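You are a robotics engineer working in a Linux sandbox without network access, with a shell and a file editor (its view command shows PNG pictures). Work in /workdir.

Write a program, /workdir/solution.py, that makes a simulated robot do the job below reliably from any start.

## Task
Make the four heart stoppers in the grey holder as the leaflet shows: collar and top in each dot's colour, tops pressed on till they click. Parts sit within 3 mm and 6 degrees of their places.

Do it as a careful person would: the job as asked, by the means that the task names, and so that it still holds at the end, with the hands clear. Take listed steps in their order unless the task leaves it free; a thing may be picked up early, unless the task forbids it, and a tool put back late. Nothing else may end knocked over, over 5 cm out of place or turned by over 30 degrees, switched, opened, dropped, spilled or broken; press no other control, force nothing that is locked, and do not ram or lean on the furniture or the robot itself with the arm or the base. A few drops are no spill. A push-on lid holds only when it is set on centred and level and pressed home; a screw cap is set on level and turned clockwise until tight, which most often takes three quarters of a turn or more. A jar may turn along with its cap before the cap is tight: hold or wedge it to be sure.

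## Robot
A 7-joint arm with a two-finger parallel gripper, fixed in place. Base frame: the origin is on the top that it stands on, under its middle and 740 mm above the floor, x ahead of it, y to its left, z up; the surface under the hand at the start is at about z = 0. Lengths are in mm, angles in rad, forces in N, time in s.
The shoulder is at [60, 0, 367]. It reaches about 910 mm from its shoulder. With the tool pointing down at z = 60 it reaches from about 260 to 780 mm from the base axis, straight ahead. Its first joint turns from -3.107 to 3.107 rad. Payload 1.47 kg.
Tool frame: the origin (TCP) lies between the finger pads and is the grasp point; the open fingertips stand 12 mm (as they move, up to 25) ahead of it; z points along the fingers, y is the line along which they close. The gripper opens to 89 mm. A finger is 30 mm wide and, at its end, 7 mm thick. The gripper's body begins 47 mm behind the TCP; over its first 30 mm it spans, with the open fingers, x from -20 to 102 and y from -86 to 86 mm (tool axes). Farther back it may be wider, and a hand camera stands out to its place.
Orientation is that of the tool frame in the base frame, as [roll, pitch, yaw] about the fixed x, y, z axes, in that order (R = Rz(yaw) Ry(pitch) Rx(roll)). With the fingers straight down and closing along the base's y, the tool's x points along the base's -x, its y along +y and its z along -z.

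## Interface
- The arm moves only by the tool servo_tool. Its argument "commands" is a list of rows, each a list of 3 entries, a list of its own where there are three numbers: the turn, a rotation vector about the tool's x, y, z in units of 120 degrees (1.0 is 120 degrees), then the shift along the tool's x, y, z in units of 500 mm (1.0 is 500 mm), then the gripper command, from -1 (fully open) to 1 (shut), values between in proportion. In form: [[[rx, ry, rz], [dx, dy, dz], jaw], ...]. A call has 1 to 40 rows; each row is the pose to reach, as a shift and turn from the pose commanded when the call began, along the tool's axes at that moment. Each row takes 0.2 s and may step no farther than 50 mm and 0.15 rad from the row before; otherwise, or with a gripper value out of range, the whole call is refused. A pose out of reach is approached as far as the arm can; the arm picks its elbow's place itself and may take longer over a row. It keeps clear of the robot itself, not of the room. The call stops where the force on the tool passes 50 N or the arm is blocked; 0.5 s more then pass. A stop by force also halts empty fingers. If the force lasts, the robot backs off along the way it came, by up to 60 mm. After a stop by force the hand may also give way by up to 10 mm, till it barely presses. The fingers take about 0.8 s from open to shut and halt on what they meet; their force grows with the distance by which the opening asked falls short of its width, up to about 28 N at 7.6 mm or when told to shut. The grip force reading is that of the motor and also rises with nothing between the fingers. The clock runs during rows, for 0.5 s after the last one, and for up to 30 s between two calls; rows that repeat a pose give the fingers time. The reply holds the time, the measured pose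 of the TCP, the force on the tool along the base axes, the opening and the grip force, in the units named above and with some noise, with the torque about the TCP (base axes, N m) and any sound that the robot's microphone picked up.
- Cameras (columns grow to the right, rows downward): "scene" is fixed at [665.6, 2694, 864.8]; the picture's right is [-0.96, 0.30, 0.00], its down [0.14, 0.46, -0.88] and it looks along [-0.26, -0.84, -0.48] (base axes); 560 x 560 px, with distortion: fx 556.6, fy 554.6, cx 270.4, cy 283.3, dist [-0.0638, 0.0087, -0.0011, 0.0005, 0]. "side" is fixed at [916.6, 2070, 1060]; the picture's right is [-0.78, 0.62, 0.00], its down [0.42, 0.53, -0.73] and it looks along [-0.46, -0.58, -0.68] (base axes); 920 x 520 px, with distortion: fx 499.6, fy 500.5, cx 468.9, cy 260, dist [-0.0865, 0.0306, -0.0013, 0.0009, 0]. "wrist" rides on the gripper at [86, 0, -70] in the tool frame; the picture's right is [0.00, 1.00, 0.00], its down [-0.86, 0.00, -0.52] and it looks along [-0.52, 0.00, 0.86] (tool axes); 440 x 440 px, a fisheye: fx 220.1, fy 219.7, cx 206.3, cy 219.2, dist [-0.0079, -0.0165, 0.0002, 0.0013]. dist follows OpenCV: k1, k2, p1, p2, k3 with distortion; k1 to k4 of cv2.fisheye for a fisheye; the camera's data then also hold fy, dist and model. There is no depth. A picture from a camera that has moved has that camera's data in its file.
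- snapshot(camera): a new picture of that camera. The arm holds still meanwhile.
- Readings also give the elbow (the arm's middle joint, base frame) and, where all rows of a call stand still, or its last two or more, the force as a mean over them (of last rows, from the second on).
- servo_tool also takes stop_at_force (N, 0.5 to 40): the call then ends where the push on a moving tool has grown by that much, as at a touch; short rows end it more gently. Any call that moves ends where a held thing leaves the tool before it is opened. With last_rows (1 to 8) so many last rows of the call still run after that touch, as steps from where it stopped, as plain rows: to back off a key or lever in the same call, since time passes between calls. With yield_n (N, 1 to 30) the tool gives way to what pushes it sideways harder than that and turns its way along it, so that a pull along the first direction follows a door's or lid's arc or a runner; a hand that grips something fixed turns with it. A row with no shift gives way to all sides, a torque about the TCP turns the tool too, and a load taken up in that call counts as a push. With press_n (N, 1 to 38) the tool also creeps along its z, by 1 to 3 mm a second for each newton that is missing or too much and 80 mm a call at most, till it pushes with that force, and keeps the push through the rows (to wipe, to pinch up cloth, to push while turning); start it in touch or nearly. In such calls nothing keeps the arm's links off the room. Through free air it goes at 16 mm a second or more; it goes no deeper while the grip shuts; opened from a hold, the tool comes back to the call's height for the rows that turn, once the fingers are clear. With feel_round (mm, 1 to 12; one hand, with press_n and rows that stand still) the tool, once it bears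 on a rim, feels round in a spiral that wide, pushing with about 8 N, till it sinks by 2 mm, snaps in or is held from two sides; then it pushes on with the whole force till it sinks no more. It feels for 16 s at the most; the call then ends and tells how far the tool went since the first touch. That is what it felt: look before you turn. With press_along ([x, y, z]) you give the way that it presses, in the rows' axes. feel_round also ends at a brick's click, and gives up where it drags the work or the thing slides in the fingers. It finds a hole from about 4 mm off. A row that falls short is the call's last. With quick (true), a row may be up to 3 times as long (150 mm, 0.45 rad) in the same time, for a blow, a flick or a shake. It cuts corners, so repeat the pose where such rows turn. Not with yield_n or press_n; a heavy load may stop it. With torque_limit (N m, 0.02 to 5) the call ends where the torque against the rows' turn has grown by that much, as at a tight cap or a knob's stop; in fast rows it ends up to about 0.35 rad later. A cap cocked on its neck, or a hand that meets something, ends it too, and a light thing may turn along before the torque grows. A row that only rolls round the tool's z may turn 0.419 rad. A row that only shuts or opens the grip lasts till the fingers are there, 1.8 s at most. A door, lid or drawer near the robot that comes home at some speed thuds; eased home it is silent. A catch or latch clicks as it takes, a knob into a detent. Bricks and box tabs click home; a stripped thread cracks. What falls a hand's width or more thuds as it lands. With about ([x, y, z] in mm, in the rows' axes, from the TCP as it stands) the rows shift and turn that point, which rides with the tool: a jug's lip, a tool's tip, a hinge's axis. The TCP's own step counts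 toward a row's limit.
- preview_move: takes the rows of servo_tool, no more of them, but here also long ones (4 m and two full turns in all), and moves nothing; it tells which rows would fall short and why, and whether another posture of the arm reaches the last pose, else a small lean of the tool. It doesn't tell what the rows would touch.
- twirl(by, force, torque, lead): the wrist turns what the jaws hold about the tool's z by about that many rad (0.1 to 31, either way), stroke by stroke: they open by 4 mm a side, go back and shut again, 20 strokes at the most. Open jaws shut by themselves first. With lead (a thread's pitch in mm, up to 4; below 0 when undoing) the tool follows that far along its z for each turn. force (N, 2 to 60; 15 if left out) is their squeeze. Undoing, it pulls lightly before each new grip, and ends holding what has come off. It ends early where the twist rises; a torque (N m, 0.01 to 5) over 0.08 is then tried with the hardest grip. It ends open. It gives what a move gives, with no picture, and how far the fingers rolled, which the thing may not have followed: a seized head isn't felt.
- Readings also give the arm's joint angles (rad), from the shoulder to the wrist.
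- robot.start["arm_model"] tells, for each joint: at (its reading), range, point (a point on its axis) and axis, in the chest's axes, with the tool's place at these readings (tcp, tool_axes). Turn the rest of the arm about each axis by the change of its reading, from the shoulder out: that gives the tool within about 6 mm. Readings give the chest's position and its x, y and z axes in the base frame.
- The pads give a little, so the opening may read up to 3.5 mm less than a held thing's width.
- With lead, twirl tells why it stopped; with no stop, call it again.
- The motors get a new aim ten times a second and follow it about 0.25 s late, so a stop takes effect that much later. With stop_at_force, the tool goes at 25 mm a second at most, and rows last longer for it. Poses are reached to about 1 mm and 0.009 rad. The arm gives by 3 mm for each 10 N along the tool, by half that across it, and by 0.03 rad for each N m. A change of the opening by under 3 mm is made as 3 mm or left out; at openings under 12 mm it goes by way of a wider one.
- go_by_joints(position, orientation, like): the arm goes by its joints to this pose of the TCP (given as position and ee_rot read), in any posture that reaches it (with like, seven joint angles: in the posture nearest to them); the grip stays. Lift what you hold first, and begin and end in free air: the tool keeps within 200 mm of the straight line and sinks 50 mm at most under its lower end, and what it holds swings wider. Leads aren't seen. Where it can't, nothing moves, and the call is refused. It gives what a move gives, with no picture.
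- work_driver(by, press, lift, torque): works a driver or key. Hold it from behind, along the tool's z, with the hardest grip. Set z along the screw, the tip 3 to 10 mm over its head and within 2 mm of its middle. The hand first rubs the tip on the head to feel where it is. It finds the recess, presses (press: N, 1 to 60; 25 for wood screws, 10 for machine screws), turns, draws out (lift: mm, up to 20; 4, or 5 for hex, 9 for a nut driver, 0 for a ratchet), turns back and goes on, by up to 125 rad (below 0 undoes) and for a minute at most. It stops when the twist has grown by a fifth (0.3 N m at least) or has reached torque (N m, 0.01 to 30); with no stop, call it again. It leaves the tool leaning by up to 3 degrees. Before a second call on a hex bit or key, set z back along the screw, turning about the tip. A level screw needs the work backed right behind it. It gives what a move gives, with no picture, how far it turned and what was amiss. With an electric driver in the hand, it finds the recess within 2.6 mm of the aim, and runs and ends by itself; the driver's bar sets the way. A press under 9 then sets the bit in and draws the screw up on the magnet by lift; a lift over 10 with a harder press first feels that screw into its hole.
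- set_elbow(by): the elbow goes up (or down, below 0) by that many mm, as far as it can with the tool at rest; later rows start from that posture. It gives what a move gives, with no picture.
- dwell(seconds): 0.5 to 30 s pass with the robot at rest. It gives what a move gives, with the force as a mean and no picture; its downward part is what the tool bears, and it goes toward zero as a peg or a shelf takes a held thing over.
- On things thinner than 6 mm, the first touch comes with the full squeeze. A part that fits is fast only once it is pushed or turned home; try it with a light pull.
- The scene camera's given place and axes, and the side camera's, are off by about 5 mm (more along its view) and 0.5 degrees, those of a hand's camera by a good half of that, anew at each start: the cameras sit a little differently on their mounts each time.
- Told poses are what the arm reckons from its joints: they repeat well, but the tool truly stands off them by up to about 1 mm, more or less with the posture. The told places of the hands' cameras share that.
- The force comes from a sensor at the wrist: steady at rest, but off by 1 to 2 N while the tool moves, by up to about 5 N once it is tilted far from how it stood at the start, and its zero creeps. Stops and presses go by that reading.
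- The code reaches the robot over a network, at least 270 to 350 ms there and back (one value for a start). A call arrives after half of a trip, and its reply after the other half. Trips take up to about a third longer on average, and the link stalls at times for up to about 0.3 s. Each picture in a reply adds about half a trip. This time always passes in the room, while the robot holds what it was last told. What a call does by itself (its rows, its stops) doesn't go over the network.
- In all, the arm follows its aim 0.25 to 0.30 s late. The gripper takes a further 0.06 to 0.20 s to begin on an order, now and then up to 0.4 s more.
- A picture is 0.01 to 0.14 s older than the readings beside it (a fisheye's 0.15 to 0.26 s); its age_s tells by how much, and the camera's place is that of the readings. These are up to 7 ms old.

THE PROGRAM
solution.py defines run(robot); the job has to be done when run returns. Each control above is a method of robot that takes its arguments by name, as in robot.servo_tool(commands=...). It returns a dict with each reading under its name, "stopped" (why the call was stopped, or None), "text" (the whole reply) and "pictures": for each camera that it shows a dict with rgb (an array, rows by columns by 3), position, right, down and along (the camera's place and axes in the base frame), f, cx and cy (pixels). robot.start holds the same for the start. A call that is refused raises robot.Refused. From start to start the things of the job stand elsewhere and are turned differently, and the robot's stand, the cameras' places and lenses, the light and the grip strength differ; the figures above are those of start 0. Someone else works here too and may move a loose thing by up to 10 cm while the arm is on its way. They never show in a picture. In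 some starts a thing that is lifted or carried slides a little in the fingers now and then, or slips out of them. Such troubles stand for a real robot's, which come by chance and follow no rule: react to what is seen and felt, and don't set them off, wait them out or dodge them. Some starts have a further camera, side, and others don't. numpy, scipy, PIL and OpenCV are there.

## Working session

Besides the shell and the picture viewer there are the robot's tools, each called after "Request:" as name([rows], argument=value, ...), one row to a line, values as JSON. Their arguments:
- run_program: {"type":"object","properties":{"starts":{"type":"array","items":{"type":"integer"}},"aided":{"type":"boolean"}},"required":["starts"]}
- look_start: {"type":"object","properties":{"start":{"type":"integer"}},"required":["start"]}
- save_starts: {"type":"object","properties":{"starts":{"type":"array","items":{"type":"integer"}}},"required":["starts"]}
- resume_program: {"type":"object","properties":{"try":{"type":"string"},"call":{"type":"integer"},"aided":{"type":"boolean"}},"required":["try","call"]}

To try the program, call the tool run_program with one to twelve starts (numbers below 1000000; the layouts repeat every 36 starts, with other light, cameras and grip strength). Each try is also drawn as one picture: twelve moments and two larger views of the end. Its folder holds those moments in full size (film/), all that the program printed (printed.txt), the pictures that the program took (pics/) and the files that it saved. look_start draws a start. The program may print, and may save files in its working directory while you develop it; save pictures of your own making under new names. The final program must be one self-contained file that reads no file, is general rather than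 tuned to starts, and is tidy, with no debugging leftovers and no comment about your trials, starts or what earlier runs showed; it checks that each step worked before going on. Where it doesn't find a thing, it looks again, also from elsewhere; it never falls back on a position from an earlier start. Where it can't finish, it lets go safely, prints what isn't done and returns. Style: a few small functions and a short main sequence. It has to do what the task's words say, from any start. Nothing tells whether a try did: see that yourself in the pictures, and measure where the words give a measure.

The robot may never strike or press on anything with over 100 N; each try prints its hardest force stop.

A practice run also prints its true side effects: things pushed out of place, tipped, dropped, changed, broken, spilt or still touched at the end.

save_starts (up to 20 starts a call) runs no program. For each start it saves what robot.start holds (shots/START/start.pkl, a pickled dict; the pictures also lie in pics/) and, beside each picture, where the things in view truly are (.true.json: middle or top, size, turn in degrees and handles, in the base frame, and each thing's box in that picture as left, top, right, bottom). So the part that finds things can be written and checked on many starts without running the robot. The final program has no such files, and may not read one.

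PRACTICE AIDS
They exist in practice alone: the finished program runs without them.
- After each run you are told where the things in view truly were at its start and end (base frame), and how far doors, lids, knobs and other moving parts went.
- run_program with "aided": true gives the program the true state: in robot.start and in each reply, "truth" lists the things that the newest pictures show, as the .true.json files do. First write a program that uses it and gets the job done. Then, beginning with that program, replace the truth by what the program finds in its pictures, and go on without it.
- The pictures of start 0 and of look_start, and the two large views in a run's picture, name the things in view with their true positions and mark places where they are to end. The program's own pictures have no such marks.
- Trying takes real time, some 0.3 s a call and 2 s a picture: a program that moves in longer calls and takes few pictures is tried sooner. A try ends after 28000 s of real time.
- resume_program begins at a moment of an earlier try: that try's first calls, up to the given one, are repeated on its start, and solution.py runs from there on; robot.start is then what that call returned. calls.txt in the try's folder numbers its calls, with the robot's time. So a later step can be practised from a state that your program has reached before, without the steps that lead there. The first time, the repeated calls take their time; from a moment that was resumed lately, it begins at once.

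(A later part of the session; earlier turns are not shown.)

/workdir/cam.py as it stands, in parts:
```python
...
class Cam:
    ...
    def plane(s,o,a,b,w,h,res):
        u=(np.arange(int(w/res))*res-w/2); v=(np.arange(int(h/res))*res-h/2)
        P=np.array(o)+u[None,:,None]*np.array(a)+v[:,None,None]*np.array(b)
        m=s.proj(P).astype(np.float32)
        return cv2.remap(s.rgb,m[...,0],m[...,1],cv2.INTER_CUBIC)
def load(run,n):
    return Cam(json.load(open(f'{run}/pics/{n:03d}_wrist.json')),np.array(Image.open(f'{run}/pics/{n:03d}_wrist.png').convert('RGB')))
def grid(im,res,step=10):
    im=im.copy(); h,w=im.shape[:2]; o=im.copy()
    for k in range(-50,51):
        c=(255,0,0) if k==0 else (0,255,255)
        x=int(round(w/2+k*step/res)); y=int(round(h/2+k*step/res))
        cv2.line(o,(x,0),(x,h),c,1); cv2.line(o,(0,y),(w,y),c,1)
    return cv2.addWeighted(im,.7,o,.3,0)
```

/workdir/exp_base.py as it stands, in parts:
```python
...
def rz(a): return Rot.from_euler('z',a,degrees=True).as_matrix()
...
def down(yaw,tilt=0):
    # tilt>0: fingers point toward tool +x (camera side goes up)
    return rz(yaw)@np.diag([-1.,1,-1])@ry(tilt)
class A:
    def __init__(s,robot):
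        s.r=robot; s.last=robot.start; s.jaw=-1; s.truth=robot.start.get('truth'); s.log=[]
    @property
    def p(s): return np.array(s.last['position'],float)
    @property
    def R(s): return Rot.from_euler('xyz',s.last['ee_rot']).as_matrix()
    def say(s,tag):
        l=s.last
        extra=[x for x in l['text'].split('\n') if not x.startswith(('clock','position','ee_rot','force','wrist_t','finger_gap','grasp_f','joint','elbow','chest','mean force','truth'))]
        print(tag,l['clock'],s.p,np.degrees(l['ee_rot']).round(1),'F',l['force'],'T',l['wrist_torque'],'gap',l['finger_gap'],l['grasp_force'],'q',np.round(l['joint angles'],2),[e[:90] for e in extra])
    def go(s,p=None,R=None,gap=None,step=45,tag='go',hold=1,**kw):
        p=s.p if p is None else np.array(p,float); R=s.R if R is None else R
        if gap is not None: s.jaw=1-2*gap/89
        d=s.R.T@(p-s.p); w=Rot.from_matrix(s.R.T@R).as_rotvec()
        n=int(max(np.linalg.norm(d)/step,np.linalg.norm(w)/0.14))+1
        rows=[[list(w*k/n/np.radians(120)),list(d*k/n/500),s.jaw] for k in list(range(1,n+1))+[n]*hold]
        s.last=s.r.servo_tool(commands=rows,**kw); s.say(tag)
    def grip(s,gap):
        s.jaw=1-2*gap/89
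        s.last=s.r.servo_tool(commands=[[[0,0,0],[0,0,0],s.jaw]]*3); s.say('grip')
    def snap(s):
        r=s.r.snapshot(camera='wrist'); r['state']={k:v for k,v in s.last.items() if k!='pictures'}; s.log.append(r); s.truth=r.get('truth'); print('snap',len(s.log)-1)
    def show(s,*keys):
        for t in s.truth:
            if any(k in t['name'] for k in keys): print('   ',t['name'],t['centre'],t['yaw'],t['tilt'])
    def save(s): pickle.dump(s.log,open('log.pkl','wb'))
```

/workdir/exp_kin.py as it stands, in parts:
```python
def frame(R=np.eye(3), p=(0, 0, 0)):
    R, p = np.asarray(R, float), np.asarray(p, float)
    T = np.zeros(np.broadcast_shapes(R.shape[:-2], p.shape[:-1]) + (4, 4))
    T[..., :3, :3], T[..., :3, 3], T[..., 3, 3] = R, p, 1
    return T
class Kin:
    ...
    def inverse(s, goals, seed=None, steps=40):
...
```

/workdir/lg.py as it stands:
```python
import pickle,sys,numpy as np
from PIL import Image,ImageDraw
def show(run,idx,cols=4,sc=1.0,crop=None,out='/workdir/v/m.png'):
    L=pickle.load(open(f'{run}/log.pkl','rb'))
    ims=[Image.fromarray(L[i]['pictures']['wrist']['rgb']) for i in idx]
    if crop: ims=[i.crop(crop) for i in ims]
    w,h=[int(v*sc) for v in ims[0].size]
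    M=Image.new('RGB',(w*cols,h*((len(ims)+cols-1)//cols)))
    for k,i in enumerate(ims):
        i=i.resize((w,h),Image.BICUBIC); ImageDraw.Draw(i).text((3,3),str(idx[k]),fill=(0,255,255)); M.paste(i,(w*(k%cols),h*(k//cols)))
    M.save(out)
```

```bash
cd /workdir; grep -v "^ *\[" runs/007_start12/printed.txt | cut -c1-170 | grep -v snap | sed -n '1,28p' | sed -e 's/T \[[^]]*\]//'; python3 -c "
from lg import *
show('runs/007_start12',[1,2,4,5,7,8,9,10,12,14,17,20],4,1.6,(100,120,320,370))"
```

```text
ik [[-0.   -0.12 -0.    2.58  0.    0.68 -0.  ]] [ True]
gj 74.7 [430.2  -0.2 199.9] [-180.     0.    -0.3] F [-0.3, 0.2, 0.3]  gap 44.4 0.1 q [-0.02 -0.11  0.02  2.58  0.    0.68  0.  ] []
ik [[ 0.2   0.18 -0.    2.49 -0.63  0.69 -0.77]] [ True]
gj 77.2 [431.4  15.2 128.4] [-179.9   23.1   86.1] F [-0.5, 0.1, 0.5]  gap 44.4 0.1 q [ 0.19  0.18  0.01  2.49 -0.64  0.69 -0.76] []
grip 79.1 [431.3  15.  128.5] [-180.    23.1   85.9] F [-0.3, 0.1, 0.7]  gap 65.6 0.0 q [ 0.19  0.18  0.01  2.49 -0.64  0.69 -0.76] []
go 81.0 [428.4 -11.9  63.3] [-180.    23.1   85.8] F [-0.3, 0.2, 0.1]  gap 65.6 0.0 q [ 0.17  0.38 -0.08  2.48 -0.83  0.51 -0.63] []
go 84.1 [428.6 -27.5  27.1] [180.   23.1  85.9] F [-0.1, 0.3, 0.2]  gap 65.6 0.1 q [ 0.18  0.5  -0.14  2.44 -0.94  0.42 -0.55] []
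grip 86.5 [428.5 -27.4  27.2] [180.   23.1  85.9] F [0.0, 0.3, 0.3]  gap 47.6 27.7 q [ 0.18  0.5  -0.14  2.44 -0.93  0.42 -0.55] []
    yellow heart top [428.0, -45.0, 11.0] 176.0 93
go 88.7 [429.  -27.2 147.5] [-179.9   23.1   85.9] F [-0.2, 0.4, 0.2]  gap 47.6 27.6 q [ 0.11  0.09 -0.02  2.53 -0.65  0.69 -0.87] []
    yellow heart top [428.0, -45.0, 131.0] 176.0 93
ik [[ 0.82  0.71 -0.    2.71  0.03 -1.5   0.01]] [ True]
gj 93.6 [387.4 337.2 190.7] [179.5 -69.9  45.4] F [0.1, -0.4, -0.4]  gap 47.6 28.0 q [ 0.8   0.71  0.02  2.71  0.03 -1.5  -0.01] []
    yellow heart top [401.0, 350.0, 174.0] 134.0 1
go 95.7 [387.2 338.3  56.1] [179.4 -69.9  45.5] F [-0.3, -0.7, -0.2]  gap 47.6 27.5 q [ 1.14  1.28 -0.27  2.36  0.17 -1.65  0.35] []
go 98.5 [386.9 337.5  41.3] [179.7 -70.2  45.3] F [0.0, -0.5, 0.7]  gap 47.6 27.4 q [ 1.17  1.35 -0.28  2.32  0.19 -1.66  0.39] ['stopped in row 8: t
    yellow heart top [400.0, 351.0, 40.0] 134.0 1
grip 100.3 [386.9 337.5  41.3] [179.8 -70.2  45.2] F [-0.2, -0.6, -0.3]  gap 66.4 0.0 q [ 1.17  1.35 -0.28  2.32  0.19 -1.66  0.39] []
    yellow heart top [400.0, 350.0, 25.0] 134.0 0
go 102.2 [354.1 304.2  58.4] [-179.8  -69.8   44.9] F [-0.3, -0.6, -0.2]  gap 66.4 0.0 q [ 1.63  1.52 -0.55  2.51  0.41 -1.65  0.92] []
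go 104.4 [353.1 303.5 178.8] [180.  -69.9  45. ] F [-0.2, -0.8, -0.3]  gap 66.4 0.0 q [ 1.76  1.17 -0.84  2.82  0.13 -1.61  0.91] []
    yellow heart top [400.0, 350.0, 25.0] 134.0 0
ik [[ 0.84  0.33 -0.04  2.17  0.02  0.65  1.57]] [ True]
gj 108.5 [399.8 349.9 155.1] [-179.8    0.2  -45.2] F [-0.1, 0.5, 0.1]  gap 66.4 0.0 q [ 0.85  0.32 -0.05  2.17  0.04  0.64  1.56] []
grip 110.4 [399.8 349.9 155.1] [-179.9    0.2  -45.2] F [0.0, 0.6, 0.0]  gap 45.2 0.1 q [ 0.85  0.32 -0.05  2.17  0.04  0.65  1.56] []
go 112.4 [400.4 349.5  84.6] [-180.     0.2  -45.2] F [-0.1, 0.4, -0.2]  gap 45.2 0.1 q [ 0.84  0.5  -0.04  2.17  0.05  0.48  1.55] []
go 114.8 [400.1 349.7  45.4] [-179.9    0.2  -45.2] F [-0.2, 0.2, 0.4]  gap 45.2 0.1 q [ 0.84  0.6  -0.04  2.15  0.06  0.39  1.54] []
grip 117.4 [400.2 349.7  45.6] [-179.9    0.2  -45.2] F [-0.3, 0.3, 0.0]  gap 18.0 28.4 q [ 0.84  0.6  -0.04  2.15  0.06  0.39  1.54] []
```

View /workdir/v/m.png

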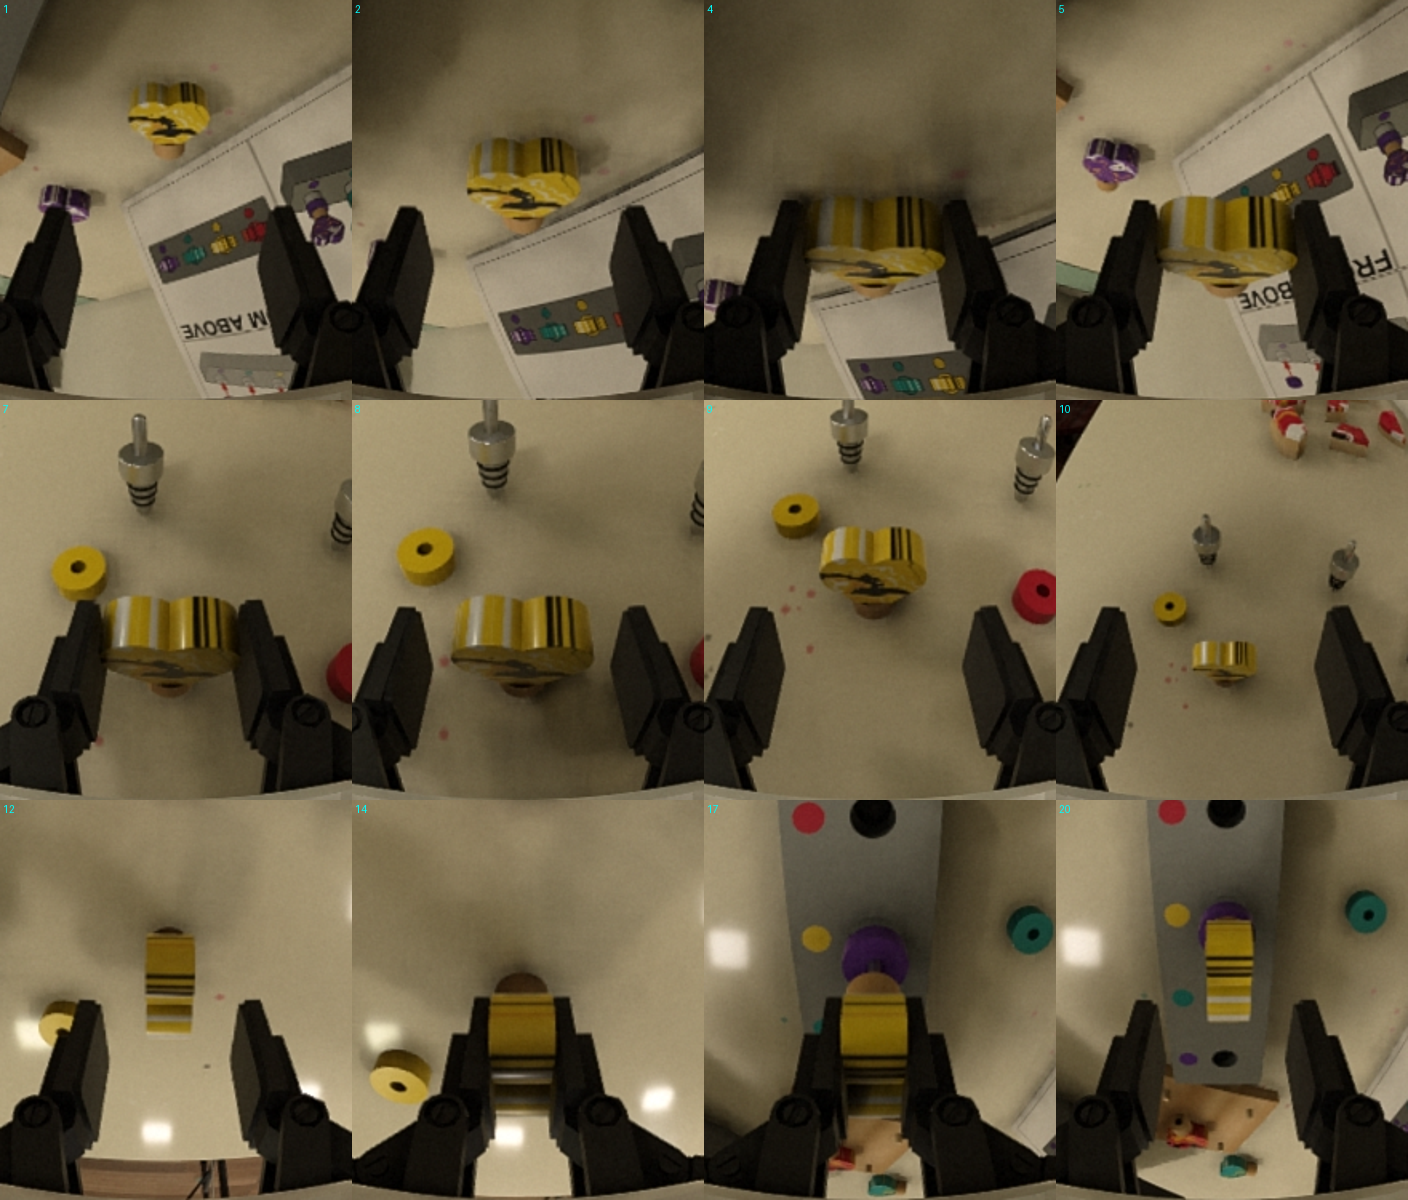

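```bash
cd /workdir
cat > e3.py <<'E'
def run(robot):
    a=A(robot); a.say=lambda t:None
    az=np.degrees(np.arctan2(a.p[1],a.p[0]-60))
    A_=list(np.arange(-112.5,113,25)); 
    if az>0: A_=A_[::-1]
    K=Kin(robot.start)
    def to(z):
        p=np.array([60,0,0])+rz(z)@[320,0,330]; R=down(z+180,-33)
        q,ok=K.inverse(frame(R,p)[None])
        a.last=a.r.go_by_joints(position=list(map(float,p)),orientation=list(Rot.from_matrix(R).as_euler('xyz')),like=list(q[0]))
        if a.last['stopped']: print(a.last['stopped'])
    to(az)
    for z in A_:
        to(z); a.snap()
    a.save()
E
sed -i "s/; print('snap',len(s.log)-1)/; s.quiet or print('snap',len(s.log)-1)/; s/^class A:/class A:\n    quiet=False/" exp_base.py; sed -i 's/a.say=lambda t:None/a.quiet=True/' e3.py; cat exp_base.py exp_kin.py e3.py > solution.py
```

```text
(no output)
```

Request:
run_program(starts=[6,7], aided=true)

```text
start 6: the program ran to its end; ended at 31 s after 21 calls; force stops 0; side effects: none; picture: runs/008_start6/film.png
truly, at the start (base frame, mm): stopper holder middle [418.0, 14.0, 20.0], turned 30.0 degrees; steel stopper middle [512.0, 206.0, 36.0], turned -34.0 degrees; red collar middle [268.0, 102.0, 6.0], turned -153.0 degrees; steel stopper middle [656.0, 194.0, 36.0], turned -179.0 degrees; yellow collar middle [386.0, 292.0, 6.0], turned 107.0 degrees; steel stopper middle [558.0, 339.0, 36.0], turned 161.0 degrees; teal collar middle [365.0, 181.0, 6.0], turned 110.0 degrees; steel stopper middle [276.0, 225.0, 36.0], turned -141.0 degrees; purple collar middle [472.0, 292.0, 6.0], turned 56.0 degrees; red heart top middle [286.0, -151.0, 20.0], turned 45.0 degrees; yellow heart top middle [287.0, 129.0, 15.0], turned -86.0 degrees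; teal heart top middle [163.0, -90.0, 41.0], turned -123.0 degrees; purple heart top middle [182.0, -234.0, 10.0], turned -50.0 degrees; stopper leaflet middle [599.0, -138.0, 133.0], turned -132.0 degrees; drilled block middle [607.0, 122.0, 19.0], turned -135.0 degrees; peg board middle [223.0, -97.0, 14.0], turned -138.0 degrees
truly, at the end (base frame, mm): stopper holder middle [418.0, 14.0, 20.0], turned 30.0 degrees; steel stopper middle [512.0, 206.0, 36.0], turned -34.0 degrees; red collar middle [268.0, 102.0, 6.0], turned -153.0 degrees; steel stopper middle [656.0, 194.0, 36.0], turned -179.0 degrees; yellow collar middle [386.0, 292.0, 6.0], turned 107.0 degrees; steel stopper middle [558.0, 339.0, 36.0], turned 161.0 degrees; teal collar middle [365.0, 181.0, 6.0], turned 110.0 degrees; steel stopper middle [276.0, 225.0, 36.0], turned -141.0 degrees; purple collar middle [472.0, 292.0, 6.0], turned 56.0 degrees; red heart top middle [286.0, -151.0, 20.0], turned 45.0 degrees; yellow heart top middle [287.0, 129.0, 15.0], turned -86.0 degrees; teal heart top middle [163.0, -90.0, 41.0], turned -123.0 degrees; purple heart top middle [182.0, -234.0, 10.0], turned -50.0 degrees

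start 7: the program ran to its end; ended at 30 s after 21 calls; force stops 0; side effects: none; picture: runs/008_start7/film.png
truly, at the start (base frame, mm): stopper holder middle [456.0, -281.0, 20.0], turned 178.0 degrees; steel stopper middle [814.0, -380.0, 36.0], turned 121.0 degrees; red collar middle [410.0, -435.0, 6.0], turned -162.0 degrees; steel stopper middle [256.0, -419.0, 36.0], turned 10.0 degrees; yellow collar middle [760.0, -217.0, 6.0], turned 66.0 degrees; steel stopper middle [746.0, -405.0, 36.0], turned 44.0 degrees; teal collar middle [626.0, -124.0, 6.0], turned -80.0 degrees; steel stopper middle [480.0, -371.0, 36.0], turned -108.0 degrees; purple collar middle [693.0, -263.0, 6.0], turned 141.0 degrees; red heart top middle [92.0, -369.0, 10.0], turned 174.0 degrees; yellow heart top middle [541.0, -166.0, 10.0], turned -164.0 degrees; teal heart top middle [196.0, -253.0, 41.0], turned -162.0 degrees; purple heart top middle [121.0, -433.0, 10.0], turned 67.0 degrees; peg board middle [239.0, -295.0, 14.0], turned -177.0 degrees
truly, at the end (base frame, mm): stopper holder middle [456.0, -281.0, 20.0], turned 178.0 degrees; steel stopper middle [814.0, -380.0, 36.0], turned 121.0 degrees; red collar middle [410.0, -435.0, 6.0], turned -162.0 degrees; steel stopper middle [256.0, -419.0, 36.0], turned 10.0 degrees; yellow collar middle [760.0, -217.0, 6.0], turned 66.0 degrees; steel stopper middle [746.0, -405.0, 36.0], turned 44.0 degrees; teal collar middle [626.0, -124.0, 6.0], turned -80.0 degrees; steel stopper middle [480.0, -371.0, 36.0], turned -108.0 degrees; purple collar middle [693.0, -263.0, 6.0], turned 141.0 degrees; red heart top middle [92.0, -369.0, 10.0], turned 174.0 degrees; yellow heart top middle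 [541.0, -166.0, 10.0], turned -164.0 degrees; teal heart top middle [196.0, -253.0, 41.0], turned -162.0 degrees; purple heart top middle [121.0, -433.0, 10.0], turned 67.0 degrees
```

```bash
cd /workdir; python3 -c "
from lg import *
show('runs/008_start6',range(10),4,0.8)"
```

```text
(no output)
```

View /workdir/v/m.png

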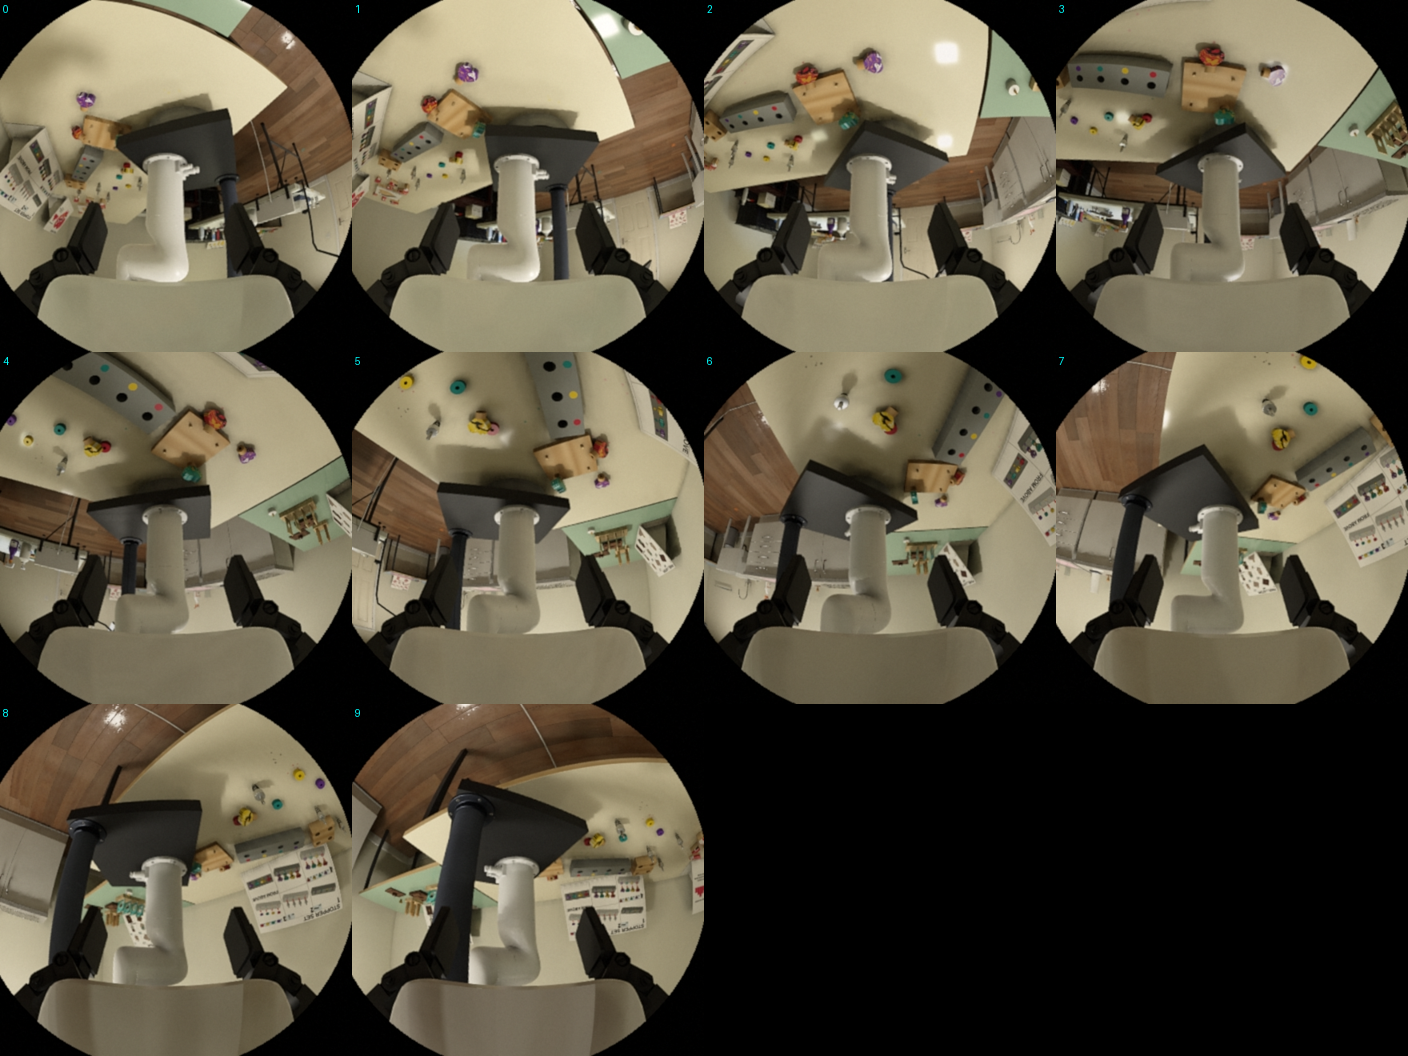

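```bash
cd /workdir; python3 -c "
from cam import *
import pickle
L=pickle.load(open('runs/008_start6/log.pkl','rb'))
ims=[]
for i in (1,3,5,8):
    c=Cam(L[i]['pictures']['wrist']); print(c.p)
    ims.append(grid(c.plane([0,0,100],[1,0,0],[0,-1,0],560,560,0.8),0.8,50))
Image.fromarray(np.vstack([np.hstack(ims[:2]),np.hstack(ims[2:])])).point(lambda v:255*(v/255)**.6).resize((1100,1100)).save('v/m.png')
"; sed -i 's/down(z+180,-33)/down(z+180,33)/' e3.py; cat exp_base.py exp_kin.py e3.py > solution.py
```

```text
[  78.7 -430.4  340.8]
[ 400.4 -263.5  340.4]
[479.4  92.1 340.5]
[ 77.8 429.1 340.7]
```

View /workdir/v/m.png

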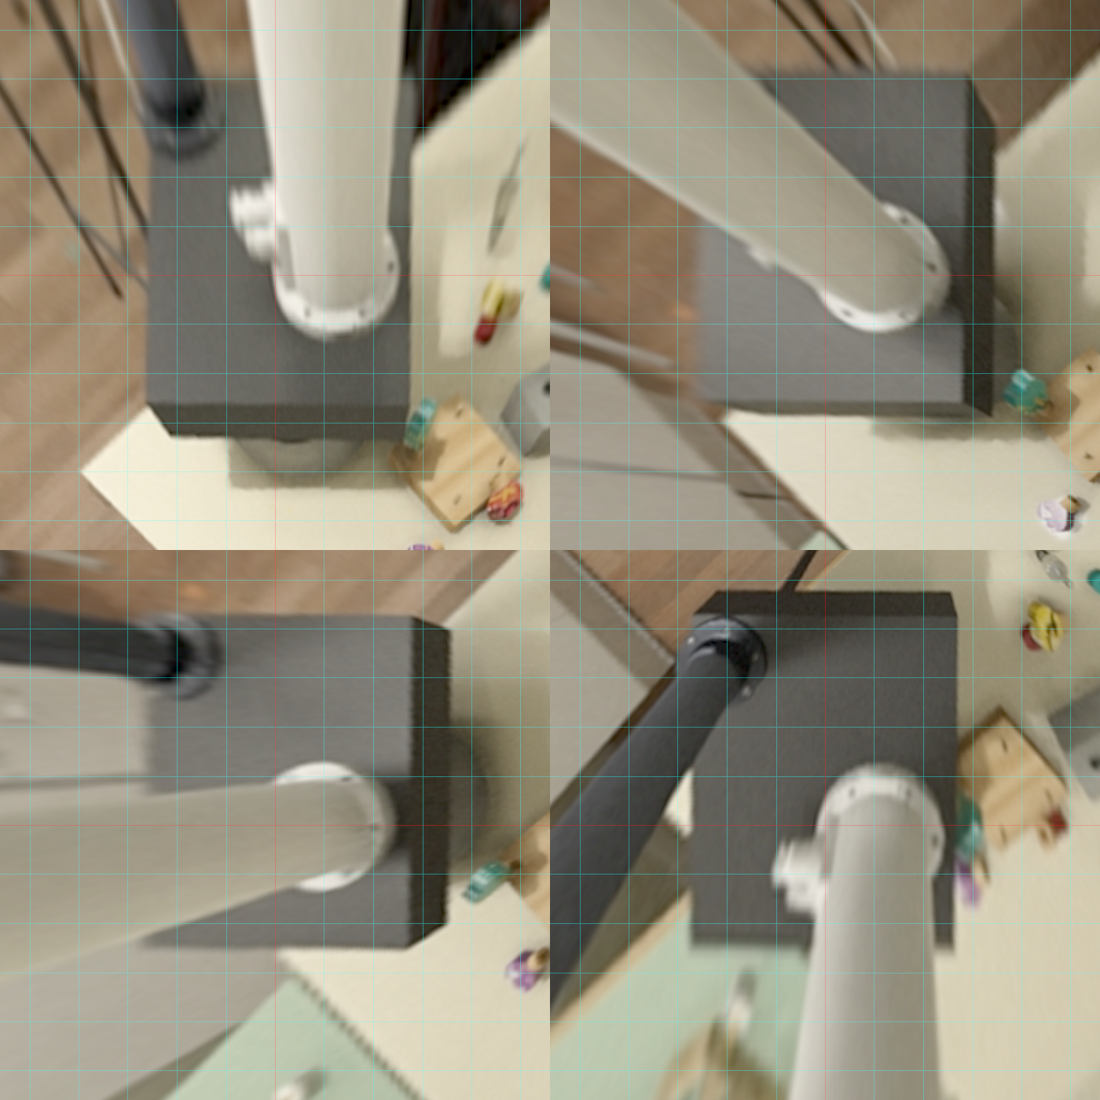

